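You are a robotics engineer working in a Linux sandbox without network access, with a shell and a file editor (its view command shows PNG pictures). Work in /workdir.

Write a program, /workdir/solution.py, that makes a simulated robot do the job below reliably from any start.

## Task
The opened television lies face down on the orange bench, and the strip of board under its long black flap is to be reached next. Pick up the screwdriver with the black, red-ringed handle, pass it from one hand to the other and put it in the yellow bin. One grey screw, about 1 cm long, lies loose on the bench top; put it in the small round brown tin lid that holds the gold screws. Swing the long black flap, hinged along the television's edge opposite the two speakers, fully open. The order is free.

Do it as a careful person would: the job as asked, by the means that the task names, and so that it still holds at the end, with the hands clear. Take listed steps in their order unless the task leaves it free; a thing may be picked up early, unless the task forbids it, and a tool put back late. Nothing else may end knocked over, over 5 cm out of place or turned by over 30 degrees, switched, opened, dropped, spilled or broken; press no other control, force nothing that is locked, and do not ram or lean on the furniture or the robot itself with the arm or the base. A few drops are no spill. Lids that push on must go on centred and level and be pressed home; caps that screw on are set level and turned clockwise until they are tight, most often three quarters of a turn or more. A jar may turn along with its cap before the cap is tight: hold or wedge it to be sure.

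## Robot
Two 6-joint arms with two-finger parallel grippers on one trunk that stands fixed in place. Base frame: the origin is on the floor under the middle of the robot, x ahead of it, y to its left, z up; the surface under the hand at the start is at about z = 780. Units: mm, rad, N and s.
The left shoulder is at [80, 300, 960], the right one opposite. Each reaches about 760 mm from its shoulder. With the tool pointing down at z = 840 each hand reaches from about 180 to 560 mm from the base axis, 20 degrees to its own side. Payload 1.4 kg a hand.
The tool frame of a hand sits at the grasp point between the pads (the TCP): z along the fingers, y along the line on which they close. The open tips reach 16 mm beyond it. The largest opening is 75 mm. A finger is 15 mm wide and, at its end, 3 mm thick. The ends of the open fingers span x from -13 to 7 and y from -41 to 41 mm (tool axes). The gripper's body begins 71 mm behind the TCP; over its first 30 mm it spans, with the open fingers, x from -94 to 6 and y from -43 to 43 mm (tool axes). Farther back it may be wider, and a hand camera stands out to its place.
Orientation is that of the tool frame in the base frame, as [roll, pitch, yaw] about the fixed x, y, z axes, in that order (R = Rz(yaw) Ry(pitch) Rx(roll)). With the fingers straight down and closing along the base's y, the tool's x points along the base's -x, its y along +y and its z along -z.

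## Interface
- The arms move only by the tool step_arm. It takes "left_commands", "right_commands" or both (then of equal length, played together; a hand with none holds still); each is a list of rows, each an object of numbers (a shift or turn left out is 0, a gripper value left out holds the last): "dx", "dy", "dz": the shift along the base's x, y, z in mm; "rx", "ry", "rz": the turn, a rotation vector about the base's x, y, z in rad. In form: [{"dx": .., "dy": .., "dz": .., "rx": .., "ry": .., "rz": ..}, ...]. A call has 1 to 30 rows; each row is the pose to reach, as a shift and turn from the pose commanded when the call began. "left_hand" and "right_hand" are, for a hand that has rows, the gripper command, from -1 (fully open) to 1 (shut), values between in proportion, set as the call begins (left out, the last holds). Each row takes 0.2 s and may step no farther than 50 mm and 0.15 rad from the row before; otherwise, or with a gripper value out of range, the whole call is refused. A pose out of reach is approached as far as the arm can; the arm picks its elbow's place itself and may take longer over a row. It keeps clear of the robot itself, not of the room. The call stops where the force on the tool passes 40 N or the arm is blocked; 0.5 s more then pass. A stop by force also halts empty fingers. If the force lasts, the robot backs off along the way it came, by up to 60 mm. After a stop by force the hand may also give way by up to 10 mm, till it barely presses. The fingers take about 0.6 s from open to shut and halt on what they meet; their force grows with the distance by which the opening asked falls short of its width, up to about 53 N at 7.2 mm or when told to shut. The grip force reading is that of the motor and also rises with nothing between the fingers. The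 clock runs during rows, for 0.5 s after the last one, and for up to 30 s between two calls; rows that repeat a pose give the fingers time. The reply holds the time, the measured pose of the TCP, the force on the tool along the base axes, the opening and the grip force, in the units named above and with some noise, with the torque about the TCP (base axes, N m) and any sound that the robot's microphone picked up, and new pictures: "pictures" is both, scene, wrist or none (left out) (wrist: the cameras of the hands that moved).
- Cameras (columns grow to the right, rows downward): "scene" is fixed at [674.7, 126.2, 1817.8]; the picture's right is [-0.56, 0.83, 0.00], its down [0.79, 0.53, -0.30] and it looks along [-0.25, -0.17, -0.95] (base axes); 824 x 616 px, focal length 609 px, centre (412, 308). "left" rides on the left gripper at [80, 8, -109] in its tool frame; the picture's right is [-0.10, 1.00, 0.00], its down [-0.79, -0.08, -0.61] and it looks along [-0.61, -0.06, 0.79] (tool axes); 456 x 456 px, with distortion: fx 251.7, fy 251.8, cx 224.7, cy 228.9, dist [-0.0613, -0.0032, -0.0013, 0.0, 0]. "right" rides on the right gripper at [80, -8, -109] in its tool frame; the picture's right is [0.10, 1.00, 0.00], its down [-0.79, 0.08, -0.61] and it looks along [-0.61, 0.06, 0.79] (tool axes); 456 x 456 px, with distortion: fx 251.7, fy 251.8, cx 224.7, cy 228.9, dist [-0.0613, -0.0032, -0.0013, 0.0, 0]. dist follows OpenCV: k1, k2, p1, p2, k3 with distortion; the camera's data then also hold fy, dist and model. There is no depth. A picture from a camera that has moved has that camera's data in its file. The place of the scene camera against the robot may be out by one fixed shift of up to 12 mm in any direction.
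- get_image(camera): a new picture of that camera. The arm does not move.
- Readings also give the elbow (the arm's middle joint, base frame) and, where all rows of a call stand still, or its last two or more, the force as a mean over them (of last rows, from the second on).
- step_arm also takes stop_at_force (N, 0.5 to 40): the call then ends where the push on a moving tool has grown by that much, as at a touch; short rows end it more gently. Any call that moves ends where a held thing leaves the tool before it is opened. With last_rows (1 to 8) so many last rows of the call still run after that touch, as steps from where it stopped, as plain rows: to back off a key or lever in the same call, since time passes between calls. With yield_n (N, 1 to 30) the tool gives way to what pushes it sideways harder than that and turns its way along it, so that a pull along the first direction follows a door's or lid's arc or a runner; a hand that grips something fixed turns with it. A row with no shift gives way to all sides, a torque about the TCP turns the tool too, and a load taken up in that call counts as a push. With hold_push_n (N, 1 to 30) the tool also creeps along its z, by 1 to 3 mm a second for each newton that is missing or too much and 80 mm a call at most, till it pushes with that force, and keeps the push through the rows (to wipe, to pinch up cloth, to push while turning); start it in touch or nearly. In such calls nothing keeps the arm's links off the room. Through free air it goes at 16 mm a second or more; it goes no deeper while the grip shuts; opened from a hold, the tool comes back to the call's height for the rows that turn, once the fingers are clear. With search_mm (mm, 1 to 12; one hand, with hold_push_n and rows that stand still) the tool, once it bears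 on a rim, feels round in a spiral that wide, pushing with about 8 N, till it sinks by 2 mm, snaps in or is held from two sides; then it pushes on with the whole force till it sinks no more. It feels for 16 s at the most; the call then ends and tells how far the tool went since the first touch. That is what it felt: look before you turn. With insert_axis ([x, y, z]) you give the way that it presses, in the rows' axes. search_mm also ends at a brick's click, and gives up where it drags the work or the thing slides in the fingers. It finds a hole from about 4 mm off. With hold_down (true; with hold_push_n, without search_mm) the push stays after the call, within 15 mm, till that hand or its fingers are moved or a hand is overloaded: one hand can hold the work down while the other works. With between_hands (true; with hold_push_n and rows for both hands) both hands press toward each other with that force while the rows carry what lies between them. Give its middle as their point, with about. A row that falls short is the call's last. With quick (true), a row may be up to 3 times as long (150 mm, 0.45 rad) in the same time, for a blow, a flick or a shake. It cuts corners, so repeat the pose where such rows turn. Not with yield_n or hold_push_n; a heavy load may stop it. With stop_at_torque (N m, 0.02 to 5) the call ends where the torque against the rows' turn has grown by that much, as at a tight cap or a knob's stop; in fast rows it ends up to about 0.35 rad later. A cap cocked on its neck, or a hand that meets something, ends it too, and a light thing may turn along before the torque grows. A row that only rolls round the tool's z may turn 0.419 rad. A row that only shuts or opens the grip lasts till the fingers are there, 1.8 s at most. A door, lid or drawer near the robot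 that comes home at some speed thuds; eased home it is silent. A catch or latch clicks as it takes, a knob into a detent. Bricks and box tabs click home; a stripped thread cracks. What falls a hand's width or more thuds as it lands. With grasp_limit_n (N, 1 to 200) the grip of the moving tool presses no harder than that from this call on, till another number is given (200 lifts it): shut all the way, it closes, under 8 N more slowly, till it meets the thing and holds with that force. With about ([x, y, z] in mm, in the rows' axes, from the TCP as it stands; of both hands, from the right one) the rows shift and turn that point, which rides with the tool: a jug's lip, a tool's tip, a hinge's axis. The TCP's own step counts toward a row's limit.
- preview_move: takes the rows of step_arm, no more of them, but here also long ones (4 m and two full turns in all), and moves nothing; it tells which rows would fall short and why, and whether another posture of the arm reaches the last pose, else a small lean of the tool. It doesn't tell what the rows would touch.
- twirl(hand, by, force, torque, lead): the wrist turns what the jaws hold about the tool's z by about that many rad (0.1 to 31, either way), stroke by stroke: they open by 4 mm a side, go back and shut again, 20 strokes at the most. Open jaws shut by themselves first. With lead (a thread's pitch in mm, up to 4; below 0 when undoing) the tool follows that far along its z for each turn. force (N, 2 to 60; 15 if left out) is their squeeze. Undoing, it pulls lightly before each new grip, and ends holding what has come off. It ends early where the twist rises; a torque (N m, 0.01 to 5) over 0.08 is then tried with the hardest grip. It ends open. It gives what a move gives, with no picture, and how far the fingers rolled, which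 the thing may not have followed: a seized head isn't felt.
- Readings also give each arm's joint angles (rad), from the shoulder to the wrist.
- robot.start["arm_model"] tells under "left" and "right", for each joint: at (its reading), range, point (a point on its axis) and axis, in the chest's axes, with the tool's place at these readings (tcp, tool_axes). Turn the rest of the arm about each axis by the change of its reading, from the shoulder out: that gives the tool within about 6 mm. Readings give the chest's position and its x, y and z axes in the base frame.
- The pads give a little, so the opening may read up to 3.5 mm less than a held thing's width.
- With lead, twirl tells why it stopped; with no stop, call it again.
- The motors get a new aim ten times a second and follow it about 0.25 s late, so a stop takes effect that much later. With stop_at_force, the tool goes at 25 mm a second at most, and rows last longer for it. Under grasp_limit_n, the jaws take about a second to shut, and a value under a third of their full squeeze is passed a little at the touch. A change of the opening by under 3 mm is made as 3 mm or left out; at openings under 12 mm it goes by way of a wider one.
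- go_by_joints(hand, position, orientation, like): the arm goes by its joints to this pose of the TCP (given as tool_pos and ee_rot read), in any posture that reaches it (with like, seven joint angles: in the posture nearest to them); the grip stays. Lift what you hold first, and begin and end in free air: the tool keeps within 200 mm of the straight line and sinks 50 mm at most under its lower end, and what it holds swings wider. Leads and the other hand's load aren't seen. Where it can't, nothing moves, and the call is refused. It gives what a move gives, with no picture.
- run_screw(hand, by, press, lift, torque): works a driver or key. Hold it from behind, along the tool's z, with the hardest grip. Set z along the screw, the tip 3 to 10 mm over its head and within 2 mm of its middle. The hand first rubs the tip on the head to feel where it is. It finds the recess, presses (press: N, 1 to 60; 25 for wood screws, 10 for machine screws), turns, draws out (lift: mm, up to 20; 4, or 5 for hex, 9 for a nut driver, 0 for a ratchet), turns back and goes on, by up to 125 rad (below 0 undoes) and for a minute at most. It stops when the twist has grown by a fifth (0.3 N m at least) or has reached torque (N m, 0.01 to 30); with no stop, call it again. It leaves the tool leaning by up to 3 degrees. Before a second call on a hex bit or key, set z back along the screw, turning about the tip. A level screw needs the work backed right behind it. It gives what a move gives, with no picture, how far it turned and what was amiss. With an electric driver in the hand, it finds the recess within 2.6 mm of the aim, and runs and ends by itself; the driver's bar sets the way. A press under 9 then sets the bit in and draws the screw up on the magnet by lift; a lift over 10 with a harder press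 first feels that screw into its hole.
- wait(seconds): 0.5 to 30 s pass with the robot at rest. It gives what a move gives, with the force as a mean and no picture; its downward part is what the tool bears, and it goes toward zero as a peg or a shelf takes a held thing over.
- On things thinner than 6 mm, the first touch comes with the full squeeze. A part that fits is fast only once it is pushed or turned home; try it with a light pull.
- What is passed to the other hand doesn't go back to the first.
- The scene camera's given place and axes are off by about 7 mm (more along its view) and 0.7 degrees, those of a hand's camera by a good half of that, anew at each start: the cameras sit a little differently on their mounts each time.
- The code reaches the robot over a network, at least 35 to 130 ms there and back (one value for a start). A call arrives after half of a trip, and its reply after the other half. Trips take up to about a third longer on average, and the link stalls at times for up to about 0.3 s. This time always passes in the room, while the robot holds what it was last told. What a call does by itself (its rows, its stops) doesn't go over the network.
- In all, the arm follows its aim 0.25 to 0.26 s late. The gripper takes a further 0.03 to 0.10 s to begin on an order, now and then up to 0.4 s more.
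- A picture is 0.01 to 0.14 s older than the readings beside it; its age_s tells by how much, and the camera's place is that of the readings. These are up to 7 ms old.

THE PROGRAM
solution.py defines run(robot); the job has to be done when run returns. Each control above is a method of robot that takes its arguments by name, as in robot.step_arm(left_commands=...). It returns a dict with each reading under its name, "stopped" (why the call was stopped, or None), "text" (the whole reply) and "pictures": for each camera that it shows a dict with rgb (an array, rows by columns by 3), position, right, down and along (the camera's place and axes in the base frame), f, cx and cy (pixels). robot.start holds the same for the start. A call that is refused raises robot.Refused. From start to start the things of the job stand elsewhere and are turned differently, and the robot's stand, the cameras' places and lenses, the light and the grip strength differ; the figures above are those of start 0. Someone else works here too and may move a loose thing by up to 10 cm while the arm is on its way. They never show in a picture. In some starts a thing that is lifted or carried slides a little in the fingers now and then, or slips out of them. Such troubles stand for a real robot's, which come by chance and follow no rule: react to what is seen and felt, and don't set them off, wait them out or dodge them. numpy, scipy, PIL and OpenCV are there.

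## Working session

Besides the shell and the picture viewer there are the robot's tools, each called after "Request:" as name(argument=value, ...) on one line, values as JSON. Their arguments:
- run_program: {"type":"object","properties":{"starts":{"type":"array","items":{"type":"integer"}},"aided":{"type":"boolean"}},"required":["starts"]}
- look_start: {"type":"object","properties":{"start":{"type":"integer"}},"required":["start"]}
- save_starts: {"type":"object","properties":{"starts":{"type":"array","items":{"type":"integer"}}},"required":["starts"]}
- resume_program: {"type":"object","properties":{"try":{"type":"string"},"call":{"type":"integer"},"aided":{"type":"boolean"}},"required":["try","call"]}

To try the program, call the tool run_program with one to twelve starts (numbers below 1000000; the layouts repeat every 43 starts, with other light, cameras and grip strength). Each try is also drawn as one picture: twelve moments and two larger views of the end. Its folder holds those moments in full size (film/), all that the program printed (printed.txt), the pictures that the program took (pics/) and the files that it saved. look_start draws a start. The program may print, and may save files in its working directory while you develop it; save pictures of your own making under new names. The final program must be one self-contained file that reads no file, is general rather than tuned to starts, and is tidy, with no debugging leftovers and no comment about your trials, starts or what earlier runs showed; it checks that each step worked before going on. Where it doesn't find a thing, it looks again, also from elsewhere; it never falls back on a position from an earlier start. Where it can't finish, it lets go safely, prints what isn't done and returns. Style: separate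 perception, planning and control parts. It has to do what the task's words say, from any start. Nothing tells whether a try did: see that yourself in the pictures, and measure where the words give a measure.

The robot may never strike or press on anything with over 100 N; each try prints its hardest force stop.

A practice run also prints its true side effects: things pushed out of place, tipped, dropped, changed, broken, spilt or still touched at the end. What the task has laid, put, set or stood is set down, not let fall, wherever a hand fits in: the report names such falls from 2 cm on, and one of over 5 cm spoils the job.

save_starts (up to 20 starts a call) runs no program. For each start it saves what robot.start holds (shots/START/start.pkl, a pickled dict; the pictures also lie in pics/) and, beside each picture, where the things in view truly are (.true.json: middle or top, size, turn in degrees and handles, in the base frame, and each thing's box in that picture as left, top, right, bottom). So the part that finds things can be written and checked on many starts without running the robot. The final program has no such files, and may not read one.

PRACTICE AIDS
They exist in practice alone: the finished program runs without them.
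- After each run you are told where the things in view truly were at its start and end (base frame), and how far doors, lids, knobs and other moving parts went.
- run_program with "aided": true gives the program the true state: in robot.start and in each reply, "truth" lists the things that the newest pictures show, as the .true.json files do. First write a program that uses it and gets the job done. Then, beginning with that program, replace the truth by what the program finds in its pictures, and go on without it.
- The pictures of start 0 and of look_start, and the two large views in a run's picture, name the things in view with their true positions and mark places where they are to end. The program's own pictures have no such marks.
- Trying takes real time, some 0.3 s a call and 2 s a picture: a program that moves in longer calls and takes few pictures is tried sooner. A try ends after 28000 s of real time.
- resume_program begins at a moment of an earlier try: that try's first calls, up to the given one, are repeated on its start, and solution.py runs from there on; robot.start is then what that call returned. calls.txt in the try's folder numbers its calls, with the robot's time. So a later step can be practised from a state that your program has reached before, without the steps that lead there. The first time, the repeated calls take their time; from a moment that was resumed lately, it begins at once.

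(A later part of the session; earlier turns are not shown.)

View /workdir/v/m.png

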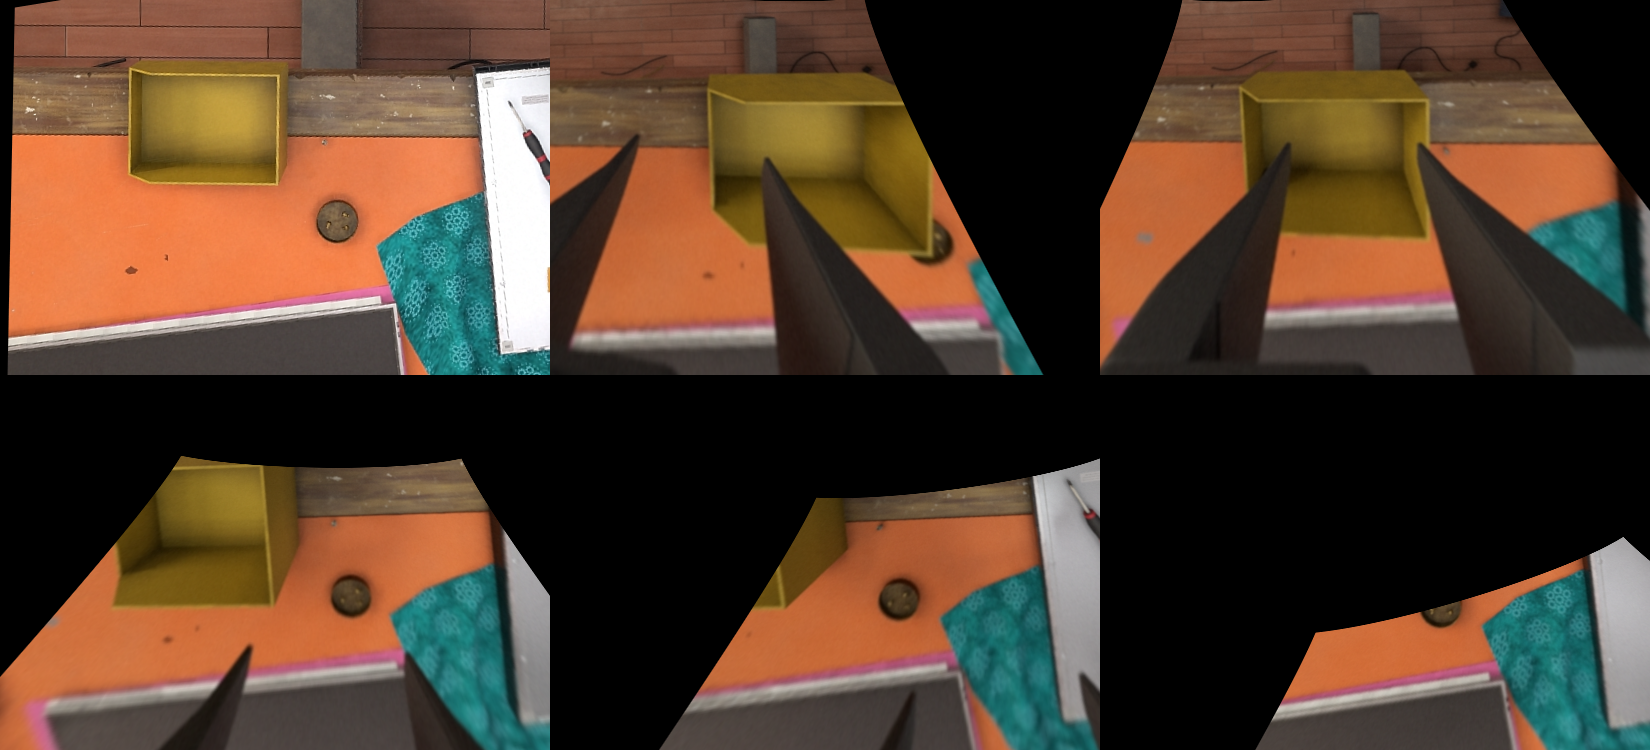

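```bash
cd /workdir && ls -la . src dev && cat src/a_geometry.py
```

```text
.:
total 80
drwxr-xr-x 10 agent agent  4096 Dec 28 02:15 .
drwxr-xr-x 22 root  root   4096 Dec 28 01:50 ..
drwxr-xr-x  2 agent agent  4096 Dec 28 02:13 __pycache__
drwxr-xr-x  3 agent agent  4096 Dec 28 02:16 dev
drwxr-xr-x  2 agent agent  4096 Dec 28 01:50 pics
drwxr-xr-x 15 agent agent  4096 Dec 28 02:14 runs
drwxr-xr-x 32 agent agent  4096 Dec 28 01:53 shots
-rw-r--r--  1 agent agent 33175 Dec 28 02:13 solution.py
drwxr-xr-x  2 agent agent  4096 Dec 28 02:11 src
drwxr-xr-x  3 agent agent  4096 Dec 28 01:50 start0
drwxr-xr-x  2 agent agent  4096 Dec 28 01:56 v

dev:
total 188680
drwxr-xr-x  3 agent agent     4096 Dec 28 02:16 .
drwxr-xr-x 10 agent agent     4096 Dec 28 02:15 ..
drwxr-xr-x  2 agent agent     4096 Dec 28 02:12 __pycache__
-rw-r--r--  1 agent agent     4324 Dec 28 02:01 ba.py
-rw-r--r--  1 agent agent     3778 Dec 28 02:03 ba2.py
-rwxr-xr-x  1 agent agent      174 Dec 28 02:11 build.sh
-rw-r--r--  1 agent agent      907 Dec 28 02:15 cache.py
-rw-r--r--  1 agent agent    31768 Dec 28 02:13 core.py
-rw-r--r--  1 agent agent     1315 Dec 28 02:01 geo.py
-rw-r--r--  1 agent agent     1765 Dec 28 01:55 kin.py
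-rw-r--r--  1 agent agent     2209 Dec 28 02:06 lib.py
-rw-r--r--  1 agent agent 23450824 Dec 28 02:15 map1.pkl
-rw-r--r--  1 agent agent 24008160 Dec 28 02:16 map15.pkl
-rw-r--r--  1 agent agent 25293921 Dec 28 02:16 map16.pkl
-rw-r--r--  1 agent agent 24816477 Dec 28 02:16 map25.pkl
-rw-r--r--  1 agent agent 22556680 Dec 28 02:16 map3.pkl
-rw-r--r--  1 agent agent 25080655 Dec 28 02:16 map7.pkl
-rw-r--r--  1 agent agent 26419011 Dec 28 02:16 map8.pkl
-rw-r--r--  1 agent agent 21469171 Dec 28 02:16 map9.pkl
-rw-r--r--  1 agent agent      647 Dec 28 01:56 mont.py
-rw-r--r--  1 agent agent      807 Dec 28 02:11 rec.py
-rw-r--r--  1 agent agent      878 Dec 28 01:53 tab.py
-rw-r--r--  1 agent agent     1407 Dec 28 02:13 x_survey.py

src:
total 44
drwxr-xr-x  2 agent agent  4096 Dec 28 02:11 .
drwxr-xr-x 10 agent agent  4096 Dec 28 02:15 ..
-rw-r--r--  1 agent agent  6825 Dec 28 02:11 a_geometry.py
-rw-r--r--  1 agent agent 17569 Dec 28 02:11 b_camera.py
-rw-r--r--  1 agent agent  7374 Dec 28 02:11 e_control.py
"""Television bench job for a two-armed robot.

The grey screw goes into the tin lid, the screwdriver goes from the left hand to the right and
into the yellow bin, and the television's flap is swung open.

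The arms' readings are some degrees off, so each picture is registered to a map of the bench.
That gives the true pose of the hand that took it, and every grasp is steered by such pictures.

Parts: geometry, perception, planning, control, job. Units: mm, rad, N.
"""
from dataclasses import dataclass, field, replace
from itertools import product

import cv2
import numpy as np
from scipy import ndimage, optimize, sparse
from scipy.spatial import cKDTree
from scipy.spatial.transform import Rotation

# =================================================================================================
# Geometry
# =================================================================================================

DEG = np.pi / 180
X_AXIS, Y_AXIS, UP = np.eye(3)
BENCH_Z = 780.0
FULL_OPENING = 75.0
TIP = np.array([0.0, 0.0, 16.0])        # middle of the fingers' ends, in the tool frame
TIP_HALF_WIDTH = 6.5


def unit(vector):
    return np.asarray(vector, float) / np.linalg.norm(vector)


def rotation(vector):
    return cv2.Rodrigues(np.asarray(vector, float))[0]


def rotation_vector(matrix):
    return cv2.Rodrigues(matrix)[0].ravel()


def heading(yaw):
    return np.array([np.cos(yaw), np.sin(yaw), 0.0])


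def yaw_of(vector):
    return float(np.arctan2(vector[1], vector[0]))


def wrapped(angle):
    return (angle + np.pi) % (2 * np.pi) - np.pi


def grid(*axes):
    """All combinations of the given coordinates, one point a row."""
    return np.stack(np.meshgrid(*axes, indexing="ij"), -1).reshape(-1, len(axes)).astype(float)


def hand_axes(yaw, lean=0.0, tilt=0.0):
    """Tool axes of a hand that points down, with its camera on the side away from `yaw`.

    The fingers lean towards `yaw` by `lean` and to the left of it by `tilt`.
    """
    return (rotation(UP * yaw) @ rotation(X_AXIS * tilt) @ rotation(-Y_AXIS * lean)
            @ np.diag([-1.0, 1.0, -1.0]))


@dataclass(frozen=True)
class Pose:
    p: np.ndarray
    R: np.ndarray

    @staticmethod
    def flat(position, yaw):
        return Pose(np.array(position, float), rotation(UP * yaw))

    @staticmethod
    def of_tip(tip, axes):
        """The tool pose that has the fingers' ends at `tip`."""
        return Pose(tip - axes @ TIP, axes)

    def __matmul__(self, other):
        return Pose(self.apply(other.p), self.R @ other.R)

    def apply(self, points):
        return np.asarray(points, float) @ self.R.T + self.p

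    def local(self, points):
        return (np.asarray(points, float) - self.p) @ self.R

    def inverse(self):
        return Pose(-self.p @ self.R, self.R.T)

    def shifted(self, shift):
        return Pose(self.p + shift, self.R)

    def towards(self, other, share):
        turn = rotation_vector(other.R @ self.R.T)
        return Pose(self.p + share * (other.p - self.p), rotation(share * turn) @ self.R)

    @property
    def tip(self):
        return self.apply(TIP)

    @property
    def yaw(self):
        return yaw_of(self.R[:, 0])


class Chain:
    """Kinematics of one arm."""

    JOINTS = [0, 1, 3, 4, 5, 6]
    LIMIT_MARGIN = 0.05
    LEAST_ELBOW_BEND = 0.45
    TURN_WEIGHT = 200.0

    def __init__(self, start, side):
        model = start["arm_model"][side]
        chest = Pose(np.array(start["chest position"]), np.array(start["chest axes"]).T)
        self.home = np.array(model["at"])[self.JOINTS]
        low, high = np.array(model["range"])[self.JOINTS].T
        self.low, self.high = low + self.LIMIT_MARGIN, high - self.LIMIT_MARGIN
        self.low[2] = self.LEAST_ELBOW_BEND
        self.points = chest.apply(np.array(model["point"])[self.JOINTS])
        self.axes = np.array([unit(chest.R @ a) for a in np.array(model["axis"])[self.JOINTS]])
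        axes = Rotation.from_matrix(chest.R @ np.array(model["tool_axes"]).T).as_matrix()
        self.tool = Pose(chest.apply(model["tcp"]), axes)

    def _links(self, q):
        link, axes, points = Pose(np.zeros(3), np.eye(3)), [], []
        for axis, point, angle in zip(self.axes, self.points, q - self.home):
            axes.append(link.R @ axis)
            points.append(link.apply(point))
            turn = rotation(axis * angle)
            link = link @ Pose(point - turn @ point, turn)
        return link @ self.tool, np.array(axes), np.array(points)

    def pose(self, q):
        return self._links(q)[0]

    def jacobian(self, q, point=None):
        """Shift of `point` (else of the TCP) and turn of the tool for each joint."""
        tool, axes, points = self._links(q)
        arms = (tool.p if point is None else point) - points
        return np.vstack([np.cross(axes, arms).T, axes.T])

    def azimuth(self, point):
        """The direction in which the arm reaches out to `point`."""
        return yaw_of(np.asarray(point) - self.points[0])

    def solve(self, goal, seed=None, error=0.0):
        """Joint readings for the tool pose `goal`, or None; true angles = readings + error."""
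        q = np.array(self.home if seed is None else seed)
        weights = np.repeat([1.0, self.TURN_WEIGHT], 3)
        for _ in range(40):
            tool = self.pose(q + error)
            miss = weights * np.r_[goal.p - tool.p, rotation_vector(goal.R @ tool.R.T)]
            if np.linalg.norm(miss) < 0.02:
                return q
            J = weights[:, None] * self.jacobian(q + error)
            step = np.linalg.solve(J.T @ J + 20 * np.eye(6), J.T @ miss)
            step *= min(1.0, 0.4 / np.abs(step).max())
            q, before = np.clip(q + step, self.low, self.high), q
            if np.abs(q - before).max() < 1e-5:
                break
        return None

    def slack(self, q):
        """How far the tightest joint is from its limit."""
        return float(np.minimum(q - self.low, self.high - q).min())


# Sections of a finger from its end to its root: tool z, least tool x, thickness.
FINGER_SECTIONS = np.array([[16, -6.5, 2.5], [-13, -35, 9], [-31, -55, 17], [-43, -75, 25],
                            [-49, -98, 26], [-66, -98, 27]])


def hand_pieces(opening):
    """Corners of the convex pieces of a hand, in the tool frame: fingers, body, motor."""
    pieces = []
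    for side in (-1, 1):
        rings = [grid([back, TIP_HALF_WIDTH], side * (opening / 2 + np.array([0, thick])), [z])
                 for z, back, thick in FINGER_SECTIONS]
        pieces += [np.vstack(pair) for pair in zip(rings, rings[1:])]
    half_span = opening / 2 + 27
    pieces.append(grid([-98, 6], [-half_span, half_span], [-70, -58]))
    pieces.append(grid([-96, 6], [-46, 46], [-88, -66]))
    pieces.append(grid([-96, -14], [-30, 30], [-140, -88]))
    return pieces
```

```bash
cd /workdir && cat src/b_camera.py
```

```text
# =================================================================================================
# Perception: cameras and the map
# =================================================================================================

@dataclass(frozen=True)
class Area:
    """A raster over the base frame's x (rows) and y (columns)."""
    x0: float
    x1: float
    y0: float
    y1: float
    step: float

    @staticmethod
    def around(point, reach, step):
        return Area(point[0] - reach, point[0] + reach, point[1] - reach, point[1] + reach, step)

    def points(self, z):
        x, y = np.meshgrid(np.arange(self.x0, self.x1, self.step),
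                           np.arange(self.y0, self.y1, self.step), indexing="ij")
        return np.stack([x, y, np.full_like(x, z)], -1)

    def point(self, row, column, z):
        return np.stack(np.broadcast_arrays(self.x0 + row * self.step,
                                            self.y0 + column * self.step, z), -1).astype(float)


WORKSPACE = Area(230, 830, -660, 640, 1.0)


class View:
    """One picture with its lens and the best known pose of its camera."""

    def __init__(self, camera, picture):
        self.camera = camera
        self.rgb = np.ascontiguousarray(picture["rgb"], dtype=np.uint8)
        axes = np.array([picture["right"], picture["down"], picture["along"]]).T
        self.pose = Pose(np.array(picture["position"], float),
                         Rotation.from_matrix(axes).as_matrix())
        self.focal = np.array([picture["f"], picture.get("fy", picture["f"])], float)
        self.centre = np.array([picture["cx"], picture["cy"]], float)
        self.distortion = np.array(picture.get("dist", np.zeros(5)), float)
        self.free = np.ones(self.rgb.shape[:2], np.uint8)       # 0 where the own hand is seen

    def project(self, points):
        """Pixels of base-frame points; those far outside the field of view land off the picture."""
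        local = self.pose.local(points)
        depth = np.maximum(local[..., 2], 1e-3)
        x, y = local[..., 0] / depth, local[..., 1] / depth
        k1, k2, p1, p2, k3 = self.distortion
        r2 = np.minimum(x * x + y * y, 2.5)
        gain = 1 + r2 * (k1 + r2 * (k2 + r2 * k3))
        bent = np.stack([x * gain + 2 * p1 * x * y + p2 * (r2 + 2 * x * x),
                         y * gain + 2 * p2 * x * y + p1 * (r2 + 2 * y * y)], -1)
        return np.clip(bent * self.focal + self.centre, -1e4, 1e4)

    def slopes(self, pixels):
        """x/z and y/z, in the camera's axes, of the rays through these pixels."""
        lens = np.array([[self.focal[0], 0, self.centre[0]], [0, self.focal[1], self.centre[1]],
                         [0, 0, 1]])
        pixels = np.asarray(pixels, float).reshape(-1, 1, 2)
        return cv2.undistortPoints(pixels, lens, self.distortion).reshape(-1, 2)

    def rays(self, pixels):
        slopes = self.slopes(pixels)
        return np.c_[slopes, np.ones(len(slopes))] @ self.pose.R.T

    def on_plane(self, pixels, z):
        rays = self.rays(pixels)
        return self.pose.p + rays * ((z - self.pose.p[2]) / rays[:, 2])[:, None]

    def sample(self, image, points, outside=0.0):
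        """Values of `image`, which lies over this picture, at a 2-D array of base-frame points."""
        pixels = self.project(points).astype(np.float32)
        return cv2.remap(image, pixels, None, cv2.INTER_LINEAR, borderValue=(outside,) * 4)

    def pixel_size(self, points):
        return np.linalg.norm(np.asarray(points) - self.pose.p, axis=-1) / self.focal[0]

    def outline(self, pieces, margin=0):
        """Mask of the pixels that convex pieces (corners in the base frame) cover."""
        mask = np.zeros(self.rgb.shape[:2], np.uint8)
        for corners in pieces:
            a, b = np.triu_indices(len(corners), 1)
            between = [corners[a] + share * (corners[b] - corners[a]) for share in (0.33, 0.67)]
            points = np.vstack([corners] + between)
            points = points[self.pose.local(points)[:, 2] > 10]
            if len(points) > 2:
                cv2.fillConvexPoly(mask, cv2.convexHull(self.project(points).astype(np.int32)), 1)
        return cv2.dilate(mask, disc(margin)) if margin else mask


def disc(radius):
    return cv2.getStructuringElement(cv2.MORPH_ELLIPSE, (2 * int(radius) + 1,) * 2)


def blurred(image, sigma):
    return cv2.GaussianBlur(image, (0, 0), sigma)


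def ramp(value, low, high):
    return np.clip((value - low) / (high - low), 0, 1)


def hsv(rgb, sigma=0.7):
    """Hue (degrees, -180 to 180), saturation and value (0 to 1)."""
    hue, saturation, value = cv2.split(cv2.cvtColor(blurred(rgb.astype(np.float32) / 255, sigma),
                                                    cv2.COLOR_RGB2HSV))
    return (hue + 180) % 360 - 180, saturation, value


def bench_coloured(rgb):
    """Orange paint and bare wood."""
    hue, saturation, value = hsv(rgb, 1.0)
    yellow = (hue > 38) & (saturation > 0.6)
    return (hue > 6) & (hue < 50) & (saturation > 0.17) & (value > 0.15) & ~yellow


@dataclass(frozen=True)
class Posture:
    """An arm's joint readings, and the history that decides where in its play each joint is."""
    q: np.ndarray
    flank: np.ndarray = field(default_factory=lambda: np.zeros(6))
    travel: np.ndarray = field(default_factory=lambda: np.zeros(6))

    def moved_to(self, q):
        change = q - self.q
        return Posture(q, np.clip(self.flank + change / 0.005, -1, 1), self.travel + abs(change))


class Features:
    """Key points of a view, found in the picture as it looks from straight above."""

    HEIGHT = BENCH_Z + 5
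    HAND_RANGE = 430

    def __init__(self, view):
        area = WORKSPACE
        if view.camera != "scene":
            x, y = view.pose.p[:2]
            reach = self.HAND_RANGE
            area = Area(max(area.x0, x - reach), min(area.x1, x + reach),
                        max(area.y0, y - reach), min(area.y1, y + reach), 0.8)
        plane = area.points(self.HEIGHT)
        usable = view.sample(view.free, plane)
        if view.camera != "scene":
            usable[np.linalg.norm(plane - view.pose.p, axis=-1) > self.HAND_RANGE] = 0
        left, top, width, height = cv2.boundingRect(usable)
        self.places, self.descriptors = np.zeros((0, 3)), np.zeros((0, 128), np.float32)
        if min(width, height) > 30:
            window = np.s_[top:top + height, left:left + width]
            grey = view.sample(cv2.cvtColor(view.rgb, cv2.COLOR_RGB2GRAY), plane[window])
            mask = cv2.erode(usable[window], disc(6), borderValue=0)
            keys, found = cv2.SIFT_create(2500, contrastThreshold=0.012).detectAndCompute(grey, mask)
            if keys:
                columns, rows = np.array([key.pt for key in keys]).T - 0.25
                self.places = area.point(rows + top, columns + left, self.HEIGHT)
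                self.descriptors = np.sqrt(found / found.sum(1, keepdims=True))
        self.landmarks = np.full(len(self.places), -1)
        self.slopes, self.on_bench = np.zeros((0, 2)), np.zeros(0, bool)
        if len(self.places):
            self.slopes = view.slopes(view.project(self.places))
            share = blurred(bench_coloured(view.rgb).astype(np.float32), 7)
            self.on_bench = view.sample(share, self.places[None])[0] > 0.8

    def matches(self, other, gate):
        """Index pairs of alike points that lie on one of up to two common planes."""
        if min(len(self.places), len(other.places)) < 12:
            return np.zeros((0, 2), int)
        mine, theirs = self.places[:, :2], other.places[:, :2]
        likeness = self.descriptors @ other.descriptors.T
        for axis in (0, 1):
            likeness[abs(mine[:, None, axis] - theirs[None, :, axis]) > gate] = 0
        i, j = np.arange(len(mine)), likeness.argmax(1)
        pairs = np.c_[i, j][(likeness.argmax(0)[j] == i) & (likeness[i, j] > 0.88)]
        kept = [pairs[:0]]
        for _ in range(2):
            if len(pairs) < 12:
                break
            warp, inliers = cv2.findHomography(mine[pairs[:, 0]], theirs[pairs[:, 1]],
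                                               cv2.RANSAC, 2.5)
            if warp is None or inliers.sum() < 12:
                break
            inliers = inliers.ravel() > 0
            kept.append(pairs[inliers])
            pairs = pairs[~inliers]
        return np.vstack(kept)


class Map:
    """Landmarks and camera poses, adjusted together.

    Each view has six unknowns: the errors of its arm's joint readings, or the shift and turn of
    the scene camera. Their prior ties the views of one arm together, so that the same model also
    predicts the error for postures from which no picture was taken.
    """

    OFFSET = np.array([0.6, 0.5, 0.6, 2.5, 2.5, 3.5]) * DEG      # fixed for a run
    PLAY = np.array([0.15, 0.2, 0.2, 0.2, 0.4, 0.2]) * DEG       # follows the last motion
    DRIFT = np.array([0.12, 0.15, 0.15, 0.2, 0.3, 0.2]) * DEG    # wanders as the joint travels
    DRIFT_TRAVEL = 0.15
    JITTER = 0.04 * DEG
    SCENE_ERROR = np.array([9, 9, 12, 0.6 * DEG, 0.6 * DEG, 0.6 * DEG])
    PIXEL_NOISE = 0.5
    PAIRS_PER_VIEW = 5
    MATCHES_PER_PAIR = 90

    def __init__(self, chains):
        self.chains = chains
        self.mounts = {}
        self.views = []
        self.landmarks = np.zeros((0, 3))
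        self.on_bench = np.zeros(0, bool)
        self.random = np.random.default_rng(0)

    def _covariance(self, a, b):
        """For each joint, the covariance of its reading errors at two lists of postures."""
        flank_a, flank_b = (np.array([p.flank for p in ps]).T for ps in (a, b))
        travel_a, travel_b = (np.array([p.travel for p in ps]).T for ps in (a, b))
        apart = abs(travel_a[:, :, None] - travel_b[:, None])
        offset, play, drift = (s[:, None, None] ** 2 for s in (self.OFFSET, self.PLAY, self.DRIFT))
        return (offset + play * flank_a[:, :, None] * flank_b[:, None]
                + drift * np.exp(-apart / self.DRIFT_TRAVEL))

    def _information(self, views):
        postures = [view.posture for view in views]
        return np.linalg.inv(self._covariance(postures, postures)
                             + self.JITTER ** 2 * np.eye(len(views)))

    def views_of(self, camera):
        return [view for view in self.views if view.camera == camera]

    def joint_error(self, side, posture):
        """True minus read joint angles that are to be expected in this posture."""
        views = self.views_of(side)
        if not views:
            return np.zeros(6)
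        link = self._covariance([posture], [view.posture for view in views])[:, 0]
        errors = np.array([view.error for view in views]).T
        return np.einsum("jn,jnm,jm->j", link, self._information(views), errors)

    def _place(self, view):
        """Sets the view's pose from its error; returns how the pose changes with the error."""
        if view.camera == "scene":
            view.pose = Pose(view.given.p + view.error[:3], rotation(view.error[3:]) @ view.given.R)
            return np.eye(6)
        chain, q = self.chains[view.camera], view.posture.q + view.error
        view.tool = chain.pose(q)
        view.pose = view.tool @ self.mounts[view.camera]
        return chain.jacobian(q, view.pose.p)

    def add_scene(self, view):
        """The scene camera is fixed: only its first picture enters the map."""
        known = self.views_of("scene")
        if known:
            view.pose = known[0].pose
        else:
            view.given, view.error = view.pose, np.zeros(6)
            self._register(view)
        return view

    def add_hand(self, view, posture, opening, load=()):
        """Registers a hand camera's picture; `load` are the convex pieces of what the hand holds."""
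        view.posture, view.opening = posture, opening
        view.error = self.joint_error(view.camera, posture)
        self._place(view)
        pieces = hand_pieces(opening) + list(load)
        view.free = 1 - view.outline([view.tool.apply(piece) for piece in pieces], 9)
        self._register(view)
        return view

    def _register(self, view):
        view.features = new = Features(view)
        gate = 35 if len(self.views_of(view.camera)) > 1 else 70
        for other in self._neighbours(view):
            old = other.features
            pairs = self.random.permutation(new.matches(old, gate))
            pairs = pairs[new.landmarks[pairs[:, 0]] < 0]
            order = np.argsort(-1 * (old.landmarks[pairs[:, 1]] >= 0) - old.on_bench[pairs[:, 1]],
                               kind="stable")
            mine, theirs = pairs[order][:self.MATCHES_PER_PAIR].T
            fresh = theirs[old.landmarks[theirs] < 0]
            old.landmarks[fresh] = len(self.landmarks) + np.arange(len(fresh))
            self.landmarks = np.vstack([self.landmarks, old.places[fresh]])
            self.on_bench = np.r_[self.on_bench, old.on_bench[fresh]]
            new.landmarks[mine] = old.landmarks[theirs]
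        self.views.append(view)
        self.adjust()

    def _neighbours(self, view):
        """Earlier views that show much the same, the scene camera's among them."""
        places = view.features.places
        if not len(places):
            return []
        hands = [other for other in self.views
                 if other.camera != "scene" and len(other.features.places)]
        tree = cKDTree(places)
        shared = [np.isfinite(tree.query(other.features.places, distance_upper_bound=12)[0]).sum()
                  / (150 + np.linalg.norm(other.pose.p - view.pose.p)) for other in hands]
        best = [hands[k] for k in np.argsort(shared)[::-1][:self.PAIRS_PER_VIEW]]
        return self.views_of("scene") + best

    def adjust(self):
        """Robust Gauss-Newton over all view errors and landmarks."""
        if not len(self.landmarks):
            return
        seen = [view.features.landmarks >= 0 for view in self.views]
        owner = np.concatenate([np.full(s.sum(), k) for k, s in enumerate(seen)])
        mark = np.concatenate([v.features.landmarks[s] for v, s in zip(self.views, seen)])
        slopes = np.vstack([v.features.slopes[s] for v, s in zip(self.views, seen)])
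        prior = self._prior()
        for tolerance in (30, 8, 3, 1.5, 1.5):
            self._step(owner, mark, slopes, prior, np.where(owner == len(seen) - 1, tolerance,
                                                            min(tolerance, 3)))
        for view in self.views:
            self._place(view)
            known = view.features.landmarks >= 0
            rays = np.c_[view.features.slopes, np.ones(len(known))] @ view.pose.R.T
            reach = (Features.HEIGHT - view.pose.p[2]) / rays[:, 2]
            view.features.places = view.pose.p + rays * reach[:, None]

    def _prior(self):
        prior = np.zeros((len(self.views), 6, len(self.views), 6))
        for camera in {view.camera for view in self.views}:
            index = [k for k, view in enumerate(self.views) if view.camera == camera]
            blocks = (self.SCENE_ERROR[:, None, None] ** -2.0 if camera == "scene"
                      else self._information(self.views_of(camera)))
            for joint, block in enumerate(blocks):
                prior[:, joint, :, joint][np.ix_(index, index)] = block
        return prior.reshape(6 * len(self.views), -1)

    def _step(self, owner, mark, slopes, prior, tolerance):
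        motion = np.array([self._place(view) for view in self.views])[owner]
        axes = np.array([view.pose.R for view in self.views])[owner]
        scale = np.array([view.focal[0] for view in self.views])[owner] / self.PIXEL_NOISE
        arm = self.landmarks[mark] - np.array([view.pose.p for view in self.views])[owner]
        local = np.einsum("ni,nij->nj", arm, axes)
        depth = np.maximum(local[:, 2:], 20)
        miss = (local[:, :2] / depth - slopes) * scale[:, None]
        weight = 1 / np.sqrt(1 + (miss ** 2).sum(1) / tolerance ** 2)
        by_point = (axes[:, :, :2] - axes[:, :, 2:] * (local[:, :2] / depth)[:, None]).swapaxes(1, 2)
        by_point = by_point * (scale * weight / depth[:, 0])[:, None, None]
        by_view = np.concatenate([-by_point, np.cross(by_point, arm[:, None])], 2) @ motion
        miss = (miss * weight[:, None]).ravel()

        rows, count = np.arange(len(mark) + 1), len(self.landmarks)
        A = sparse.bsr_array((by_view, owner, rows), shape=(len(miss), len(prior))).tocsr()
        B = sparse.bsr_array((by_point, mark, rows), shape=(len(miss), 3 * count)).tocsr()
        height = self.landmarks[:, 2] - np.where(self.on_bench, BENCH_Z, BENCH_Z + 15)
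        stiffness = np.where(self.on_bench, 1 / (0.3 ** 2 + height ** 2 / 4), 1 / 20 ** 2)
        blocks = np.zeros((count, 3, 3)) + 1e-6 * np.eye(3)
        np.add.at(blocks, mark, by_point.swapaxes(1, 2) @ by_point)
        blocks[:, 2, 2] += stiffness
        pull = B.T @ miss + np.outer(stiffness * height, UP).ravel()
        inverse = sparse.bsr_array((np.linalg.inv(blocks), np.arange(count), np.arange(count + 1)))
        coupling = A.T @ B
        reduced = coupling @ inverse.tocsr()
        errors = np.concatenate([view.error for view in self.views])
        step = -np.linalg.solve((A.T @ A - reduced @ coupling.T).toarray() + prior,
                                A.T @ miss + prior @ errors - reduced @ pull)
        self.landmarks = self.landmarks - (inverse @ (pull + coupling.T @ step)).reshape(-1, 3)
        for view, change in zip(self.views, step.reshape(-1, 6)):
            view.error = view.error + change
```

```bash
cd /workdir && cat src/e_control.py dev/build.sh dev/rec.py dev/x_survey.py dev/cache.py dev/mont.py
```

```text
# =================================================================================================
# Control
# =================================================================================================

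class Trouble(Exception):
    """A step that did not work out."""


class Halted(Trouble):
    """The robot ended a move by itself."""


class Arm:
    """Moves one arm to true poses, against its joints' friction and reading errors."""

    FRICTION = np.array([4, 13, 10, 7, 3, 5]) * 1e-3     # how far each joint trails its command
    STILL = 0.0006                                       # joint changes below this are left out
    MOST_ROWS = 30

    def __init__(self, rig, side):
        self.rig, self.side = rig, side
        self.chain = rig.map.chains[side]
        self.posture = Posture(self.chain.home)
        self.sense()
        self.command = self.posture.q
        self.friction, self.sag = self.FRICTION.copy(), np.zeros(6)
        self.load = []

    def reading(self, name):
        return self.rig.readings[f"{self.side}_{name}"]

    def read_pose(self):
        return Pose(np.array(self.reading("tool_pos"), float),
                    Rotation.from_euler("xyz", self.reading("ee_rot")).as_matrix())

    def sense(self):
        q = np.array(self.reading("joint angles"))[Chain.JOINTS]
        tool, read = self.chain.pose(q), self.read_pose()
        miss = np.r_[read.p - tool.p, rotation_vector(read.R @ tool.R.T)]
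        weights = np.repeat([1 / 0.1, 1 / 0.0005], 3)
        J = weights[:, None] * self.chain.jacobian(q)
        q = q + np.linalg.solve(J.T @ J + np.eye(6) / 0.001 ** 2, J.T @ (weights * miss))
        self.posture = self.posture.moved_to(q)

    @property
    def opening(self):
        return float(self.reading("opening"))

    @property
    def force(self):
        readings = self.rig.readings
        return np.array(readings.get(f"{self.side}_mean force", self.reading("contact_force")))

    @property
    def error(self):
        return self.rig.map.joint_error(self.side, self.posture)

    @property
    def pose(self):
        return self.chain.pose(self.posture.q + self.error)

    def solve(self, goal, seed=None):
        """Joint readings that put the tool truly at `goal`, or None."""
        return self.chain.solve(goal, self.posture.q if seed is None else seed, self.error)

    def _play(self, commands, **options):
        """Sends joint commands as rows."""
        for first in range(0, len(commands), self.MOST_ROWS):
            part = commands[first:first + self.MOST_ROWS]
            origin, rows = self.chain.pose(self.command), []
            for pose in map(self.chain.pose, part):
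                change = np.r_[pose.p - origin.p, rotation_vector(pose.R @ origin.R.T)]
                rows.append(dict(zip(("dx", "dy", "dz", "rx", "ry", "rz"), map(float, change))))
            reply = self.rig.call("step_arm", **{f"{self.side}_commands": rows}, **options)
            self.command = part[-1]
            reasons = [reply["stopped"]] + [f"{key}: {reply[key]}" for key in reply if "reach" in key]
            if any(reasons):
                self.command = self.posture.q + self.sag
                raise Halted("; ".join(filter(None, reasons)))

    def follow(self, goals, speed=120.0, learn=True):
        """Moves through true poses, at about `speed` mm/s, on lines in joint space."""
        corners, posture = [self.posture.q], self.posture
        for goal in goals:
            q = self.solve(goal, posture.q)
            if q is not None:
                error = self.rig.map.joint_error(self.side, posture.moved_to(q))
                q = self.chain.solve(goal, q, error)
            if q is None:
                raise Trouble(f"the {self.side} hand cannot reach {np.round(goal.p)}")
            posture = posture.moved_to(q)
            corners.append(q)
        self.follow_joints(np.array(corners), speed, learn)

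    def follow_joints(self, corners, speed, learn=True):
        poses = [self.chain.pose(q) for q in corners]
        lengths = [max(np.linalg.norm(b.p - a.p), 260 * np.linalg.norm(rotation_vector(b.R @ a.R.T)),
                       260 * abs(change).max(), 1e-6)
                   for a, b, change in zip(poses, poses[1:], np.diff(corners, axis=0))]
        way = np.r_[0, np.cumsum(lengths)]
        count = int(np.ceil(way[-1] / (0.2 * speed)))
        steps = np.ones(count) if count < 2 else np.r_[0.5, np.ones(count - 1), 0.4, 0.15]
        stations = np.cumsum(steps) / steps.sum() * way[-1]
        path = np.array([np.interp(stations, way, joint) for joint in corners.T]).T

        lead, anchor, sense = self.command - self.posture.q, self.posture.q, np.zeros(6)
        commands = []
        for q in path:
            moves = abs(q - anchor) > self.STILL
            sense = np.where(moves, np.sign(q - anchor), sense)
            anchor = np.where(moves, q, anchor)
            lead = np.where(moves, self.sag + sense * self.friction, lead)
            commands.append(q + lead)
        self._play(commands + commands[-1:])
        if learn:
            short = np.clip((corners[-1] - self.posture.q) * abs(sense), -0.02, 0.02)
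            self.sag = self.sag + 0.4 * short
            self.friction = np.clip(self.friction + 0.2 * sense * short,
                                    0.3 * self.FRICTION, 2.5 * self.FRICTION)

    def line(self, goal, speed=60.0, learn=True):
        start = self.pose
        count = int(np.linalg.norm(goal.p - start.p) / 25) + 1
        self.follow([start.towards(goal, (k + 1) / count) for k in range(count)], speed, learn)

    def settle(self, goal, tolerance=1.0, tries=4):
        """Corrects the last millimetres by the readings."""
        for _ in range(tries):
            if np.linalg.norm(self.pose.tip - goal.tip) < tolerance:
                return
            self.line(goal, 40)

    def grip(self, opening, rows=4, **options):
        command = float(np.clip(1 - 2 * opening / FULL_OPENING, -1, 1))
        self._play([self.command] * rows, **{f"{self.side}_hand": command}, **options)

    def look(self):
        picture = self.rig.call("get_image", camera=self.side)["pictures"][self.side]
        view = View(self.side, picture)
        return self.rig.map.add_hand(view, self.posture, self.opening, self.load)


class Rig:
    """The robot's two arms, its readings and its map."""

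    def __init__(self, robot):
        self.robot = robot
        self.readings = dict(robot.start)
        self.map = Map({side: Chain(robot.start, side) for side in ("left", "right")})
        self.left, self.right = self.arms = Arm(self, "left"), Arm(self, "right")
        for arm in self.arms:
            camera = View(arm.side, robot.start["pictures"][arm.side]).pose
            self.map.mounts[arm.side] = arm.read_pose().inverse() @ camera

    def call(self, control, **arguments):
        try:
            reply = getattr(self.robot, control)(**arguments)
        except self.robot.Refused as refusal:
            raise Trouble(f"{control} was refused: {refusal}") from refusal
        if "t" in reply:
            self.readings = dict(reply)
            for arm in self.arms:
                arm.sense()
        return reply

    def look(self):
        picture = self.call("get_image", camera="scene")["pictures"]["scene"]
        return self.map.add_scene(View("scene", picture))
#!/bin/bash
# usage: build.sh [extra files appended after src]
cd /workdir; cat src/*.py > dev/core.py; cat dev/core.py "$@" > solution.py; python3 -m py_compile solution.py
import pickle, time, traceback
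class Rec:
    "records every call, for offline replay"
    def __init__(s,robot):
        s._r=robot; s.start=robot.start; s.Refused=robot.Refused; s.log=[]
    def __getattr__(s,n):
        f=getattr(s._r,n)
        def g(**k):
            o=f(**k); s.log.append((n,k,o)); return o
        return g
    def save(s): pickle.dump((s.start,s.log),open('log.pkl','wb'))
class Replay:
    class Refused(Exception): pass
    class End(BaseException): pass
        s.start,s.log=pickle.load(open(path,'rb')); s.i=0
    def __getattr__(s,n):
        def g(**k):
            if s.i>=len(s.log): raise s.End()
            m,kk,o=s.log[s.i]
            if m!=n: print('replay diverged at',s.i,n,m); raise s.End()
            s.i+=1; return o
        return g

import sys,time; sys.path.insert(0,'/workdir/dev')
from rec import Rec
np.set_printoptions(precision=2,suppress=True,linewidth=170)
def survey(robot,out):
    rig=Rig(robot); L,R=rig.arms; out.append(rig)
    def go(arm,P,yaw,lean=0,look=True):
        for l in range(lean,50,5):
            g=Pose(np.array(P,float),hand_axes(yaw*DEG,l*DEG)); q=arm.solve(g)
            if q is not None and arm.chain.slack(q)>.08: break
        arm.follow([g]); e=arm.pose.tip-g.tip
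        if look:
            p=arm.pose; t=time.process_time(); v=arm.look()
            if 0: print(arm.side,P,'track',e,'pred',v.tool.tip-p.tip,rotation_vector(v.tool.R@p.R.T)/DEG,'n',(v.features.landmarks>=0).sum(),'%.1fs'%(time.process_time()-t))
    for a,s in((L,1),(R,-1)):
        a.line(a.pose.shifted(UP*40),100); go(a,[260,470*s,990],40*s,look=False)
    rig.look()
    for P,yaw in [([400,-380,920],-10),([400,-270,920],0),([400,-160,920],15),([410,-50,920],25),([500,-50,920],25),([510,-160,920],15),([510,-270,920],0),([510,-380,920],-10)]:
        go(R,P,yaw)
    go(R,[260,-470,990],-40,look=False)
    for P,yaw,lean in [([450,250,920],0,0),([440,60,900],10,0),([470,40,880],30,0),([540,150,900],-10,10),([600,280,890],5,20),([600,330,870],-45,15)]:
        go(L,P,yaw,lean)
    if 0: print(a.friction*1e3,a.sag*1e3,a.error/DEG)
    return rig
def run(robot):
    r=Rec(robot)
    try: survey(r,[])
    finally: r.save()
import sys,glob,pickle,os; sys.path.insert(0,'/workdir/dev')
from core import *
from rec import Replay
exec(open('/workdir/dev/x_survey.py').read())
for d in sorted(glob.glob('/workdir/runs/00[78]_*')):
    r=Replay(d+'/log.pkl'); rig=survey(r,[])
    T={}
    for n,k,o in [(0,0,r.start)]+r.log:
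        for t in o.get('truth',[]):
            nm=t['name']
            if nm=='spare screw' and t['tilt']>10: nm='gold'
            T.setdefault(nm,t)
    if 'start1' in d[-6:]: T={'spare screw':{'centre':[426,-234,784]},'tin lid':{'centre':[621,-243,784]},'salvage bin':{'centre':[514,-390,817],'yaw':-22},'black cross-head screwdriver':{'centre':[487,-14,807]}}
    pickle.dump((rig.map,T),open(f'/workdir/dev/map{d.split("start")[1]}.pkl','wb'))
    print(d,T.get('spare screw',{}).get('centre'),len(rig.map.landmarks),rig.map.on_bench.sum(),[int((v.features.landmarks>=0).sum()) for v in rig.map.views])
import sys,glob
from PIL import Image, ImageDraw
def mont(files,out,cols=3,scale=1.0):
    ims=[Image.open(f).convert('RGB') for f in files]
    w=int(max(i.width for i in ims)*scale);h=int(max(i.height for i in ims)*scale)
    W=Image.new('RGB',(w*min(cols,len(ims)),h*((len(ims)+cols-1)//cols)))
    for k,(i,f) in enumerate(zip(ims,files)):
        i=i.resize((int(i.width*scale),int(i.height*scale)),Image.LANCZOS); ImageDraw.Draw(i).text((3,3),f.split('/')[-1],fill=(255,255,0))
        W.paste(i,((k%cols)*w,(k//cols)*h))
    W.save(out)
if __name__=='__main__':
    mont(sys.argv[3:],'/workdir/v/m.png',int(sys.argv[1]),float(sys.argv[2]))
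```

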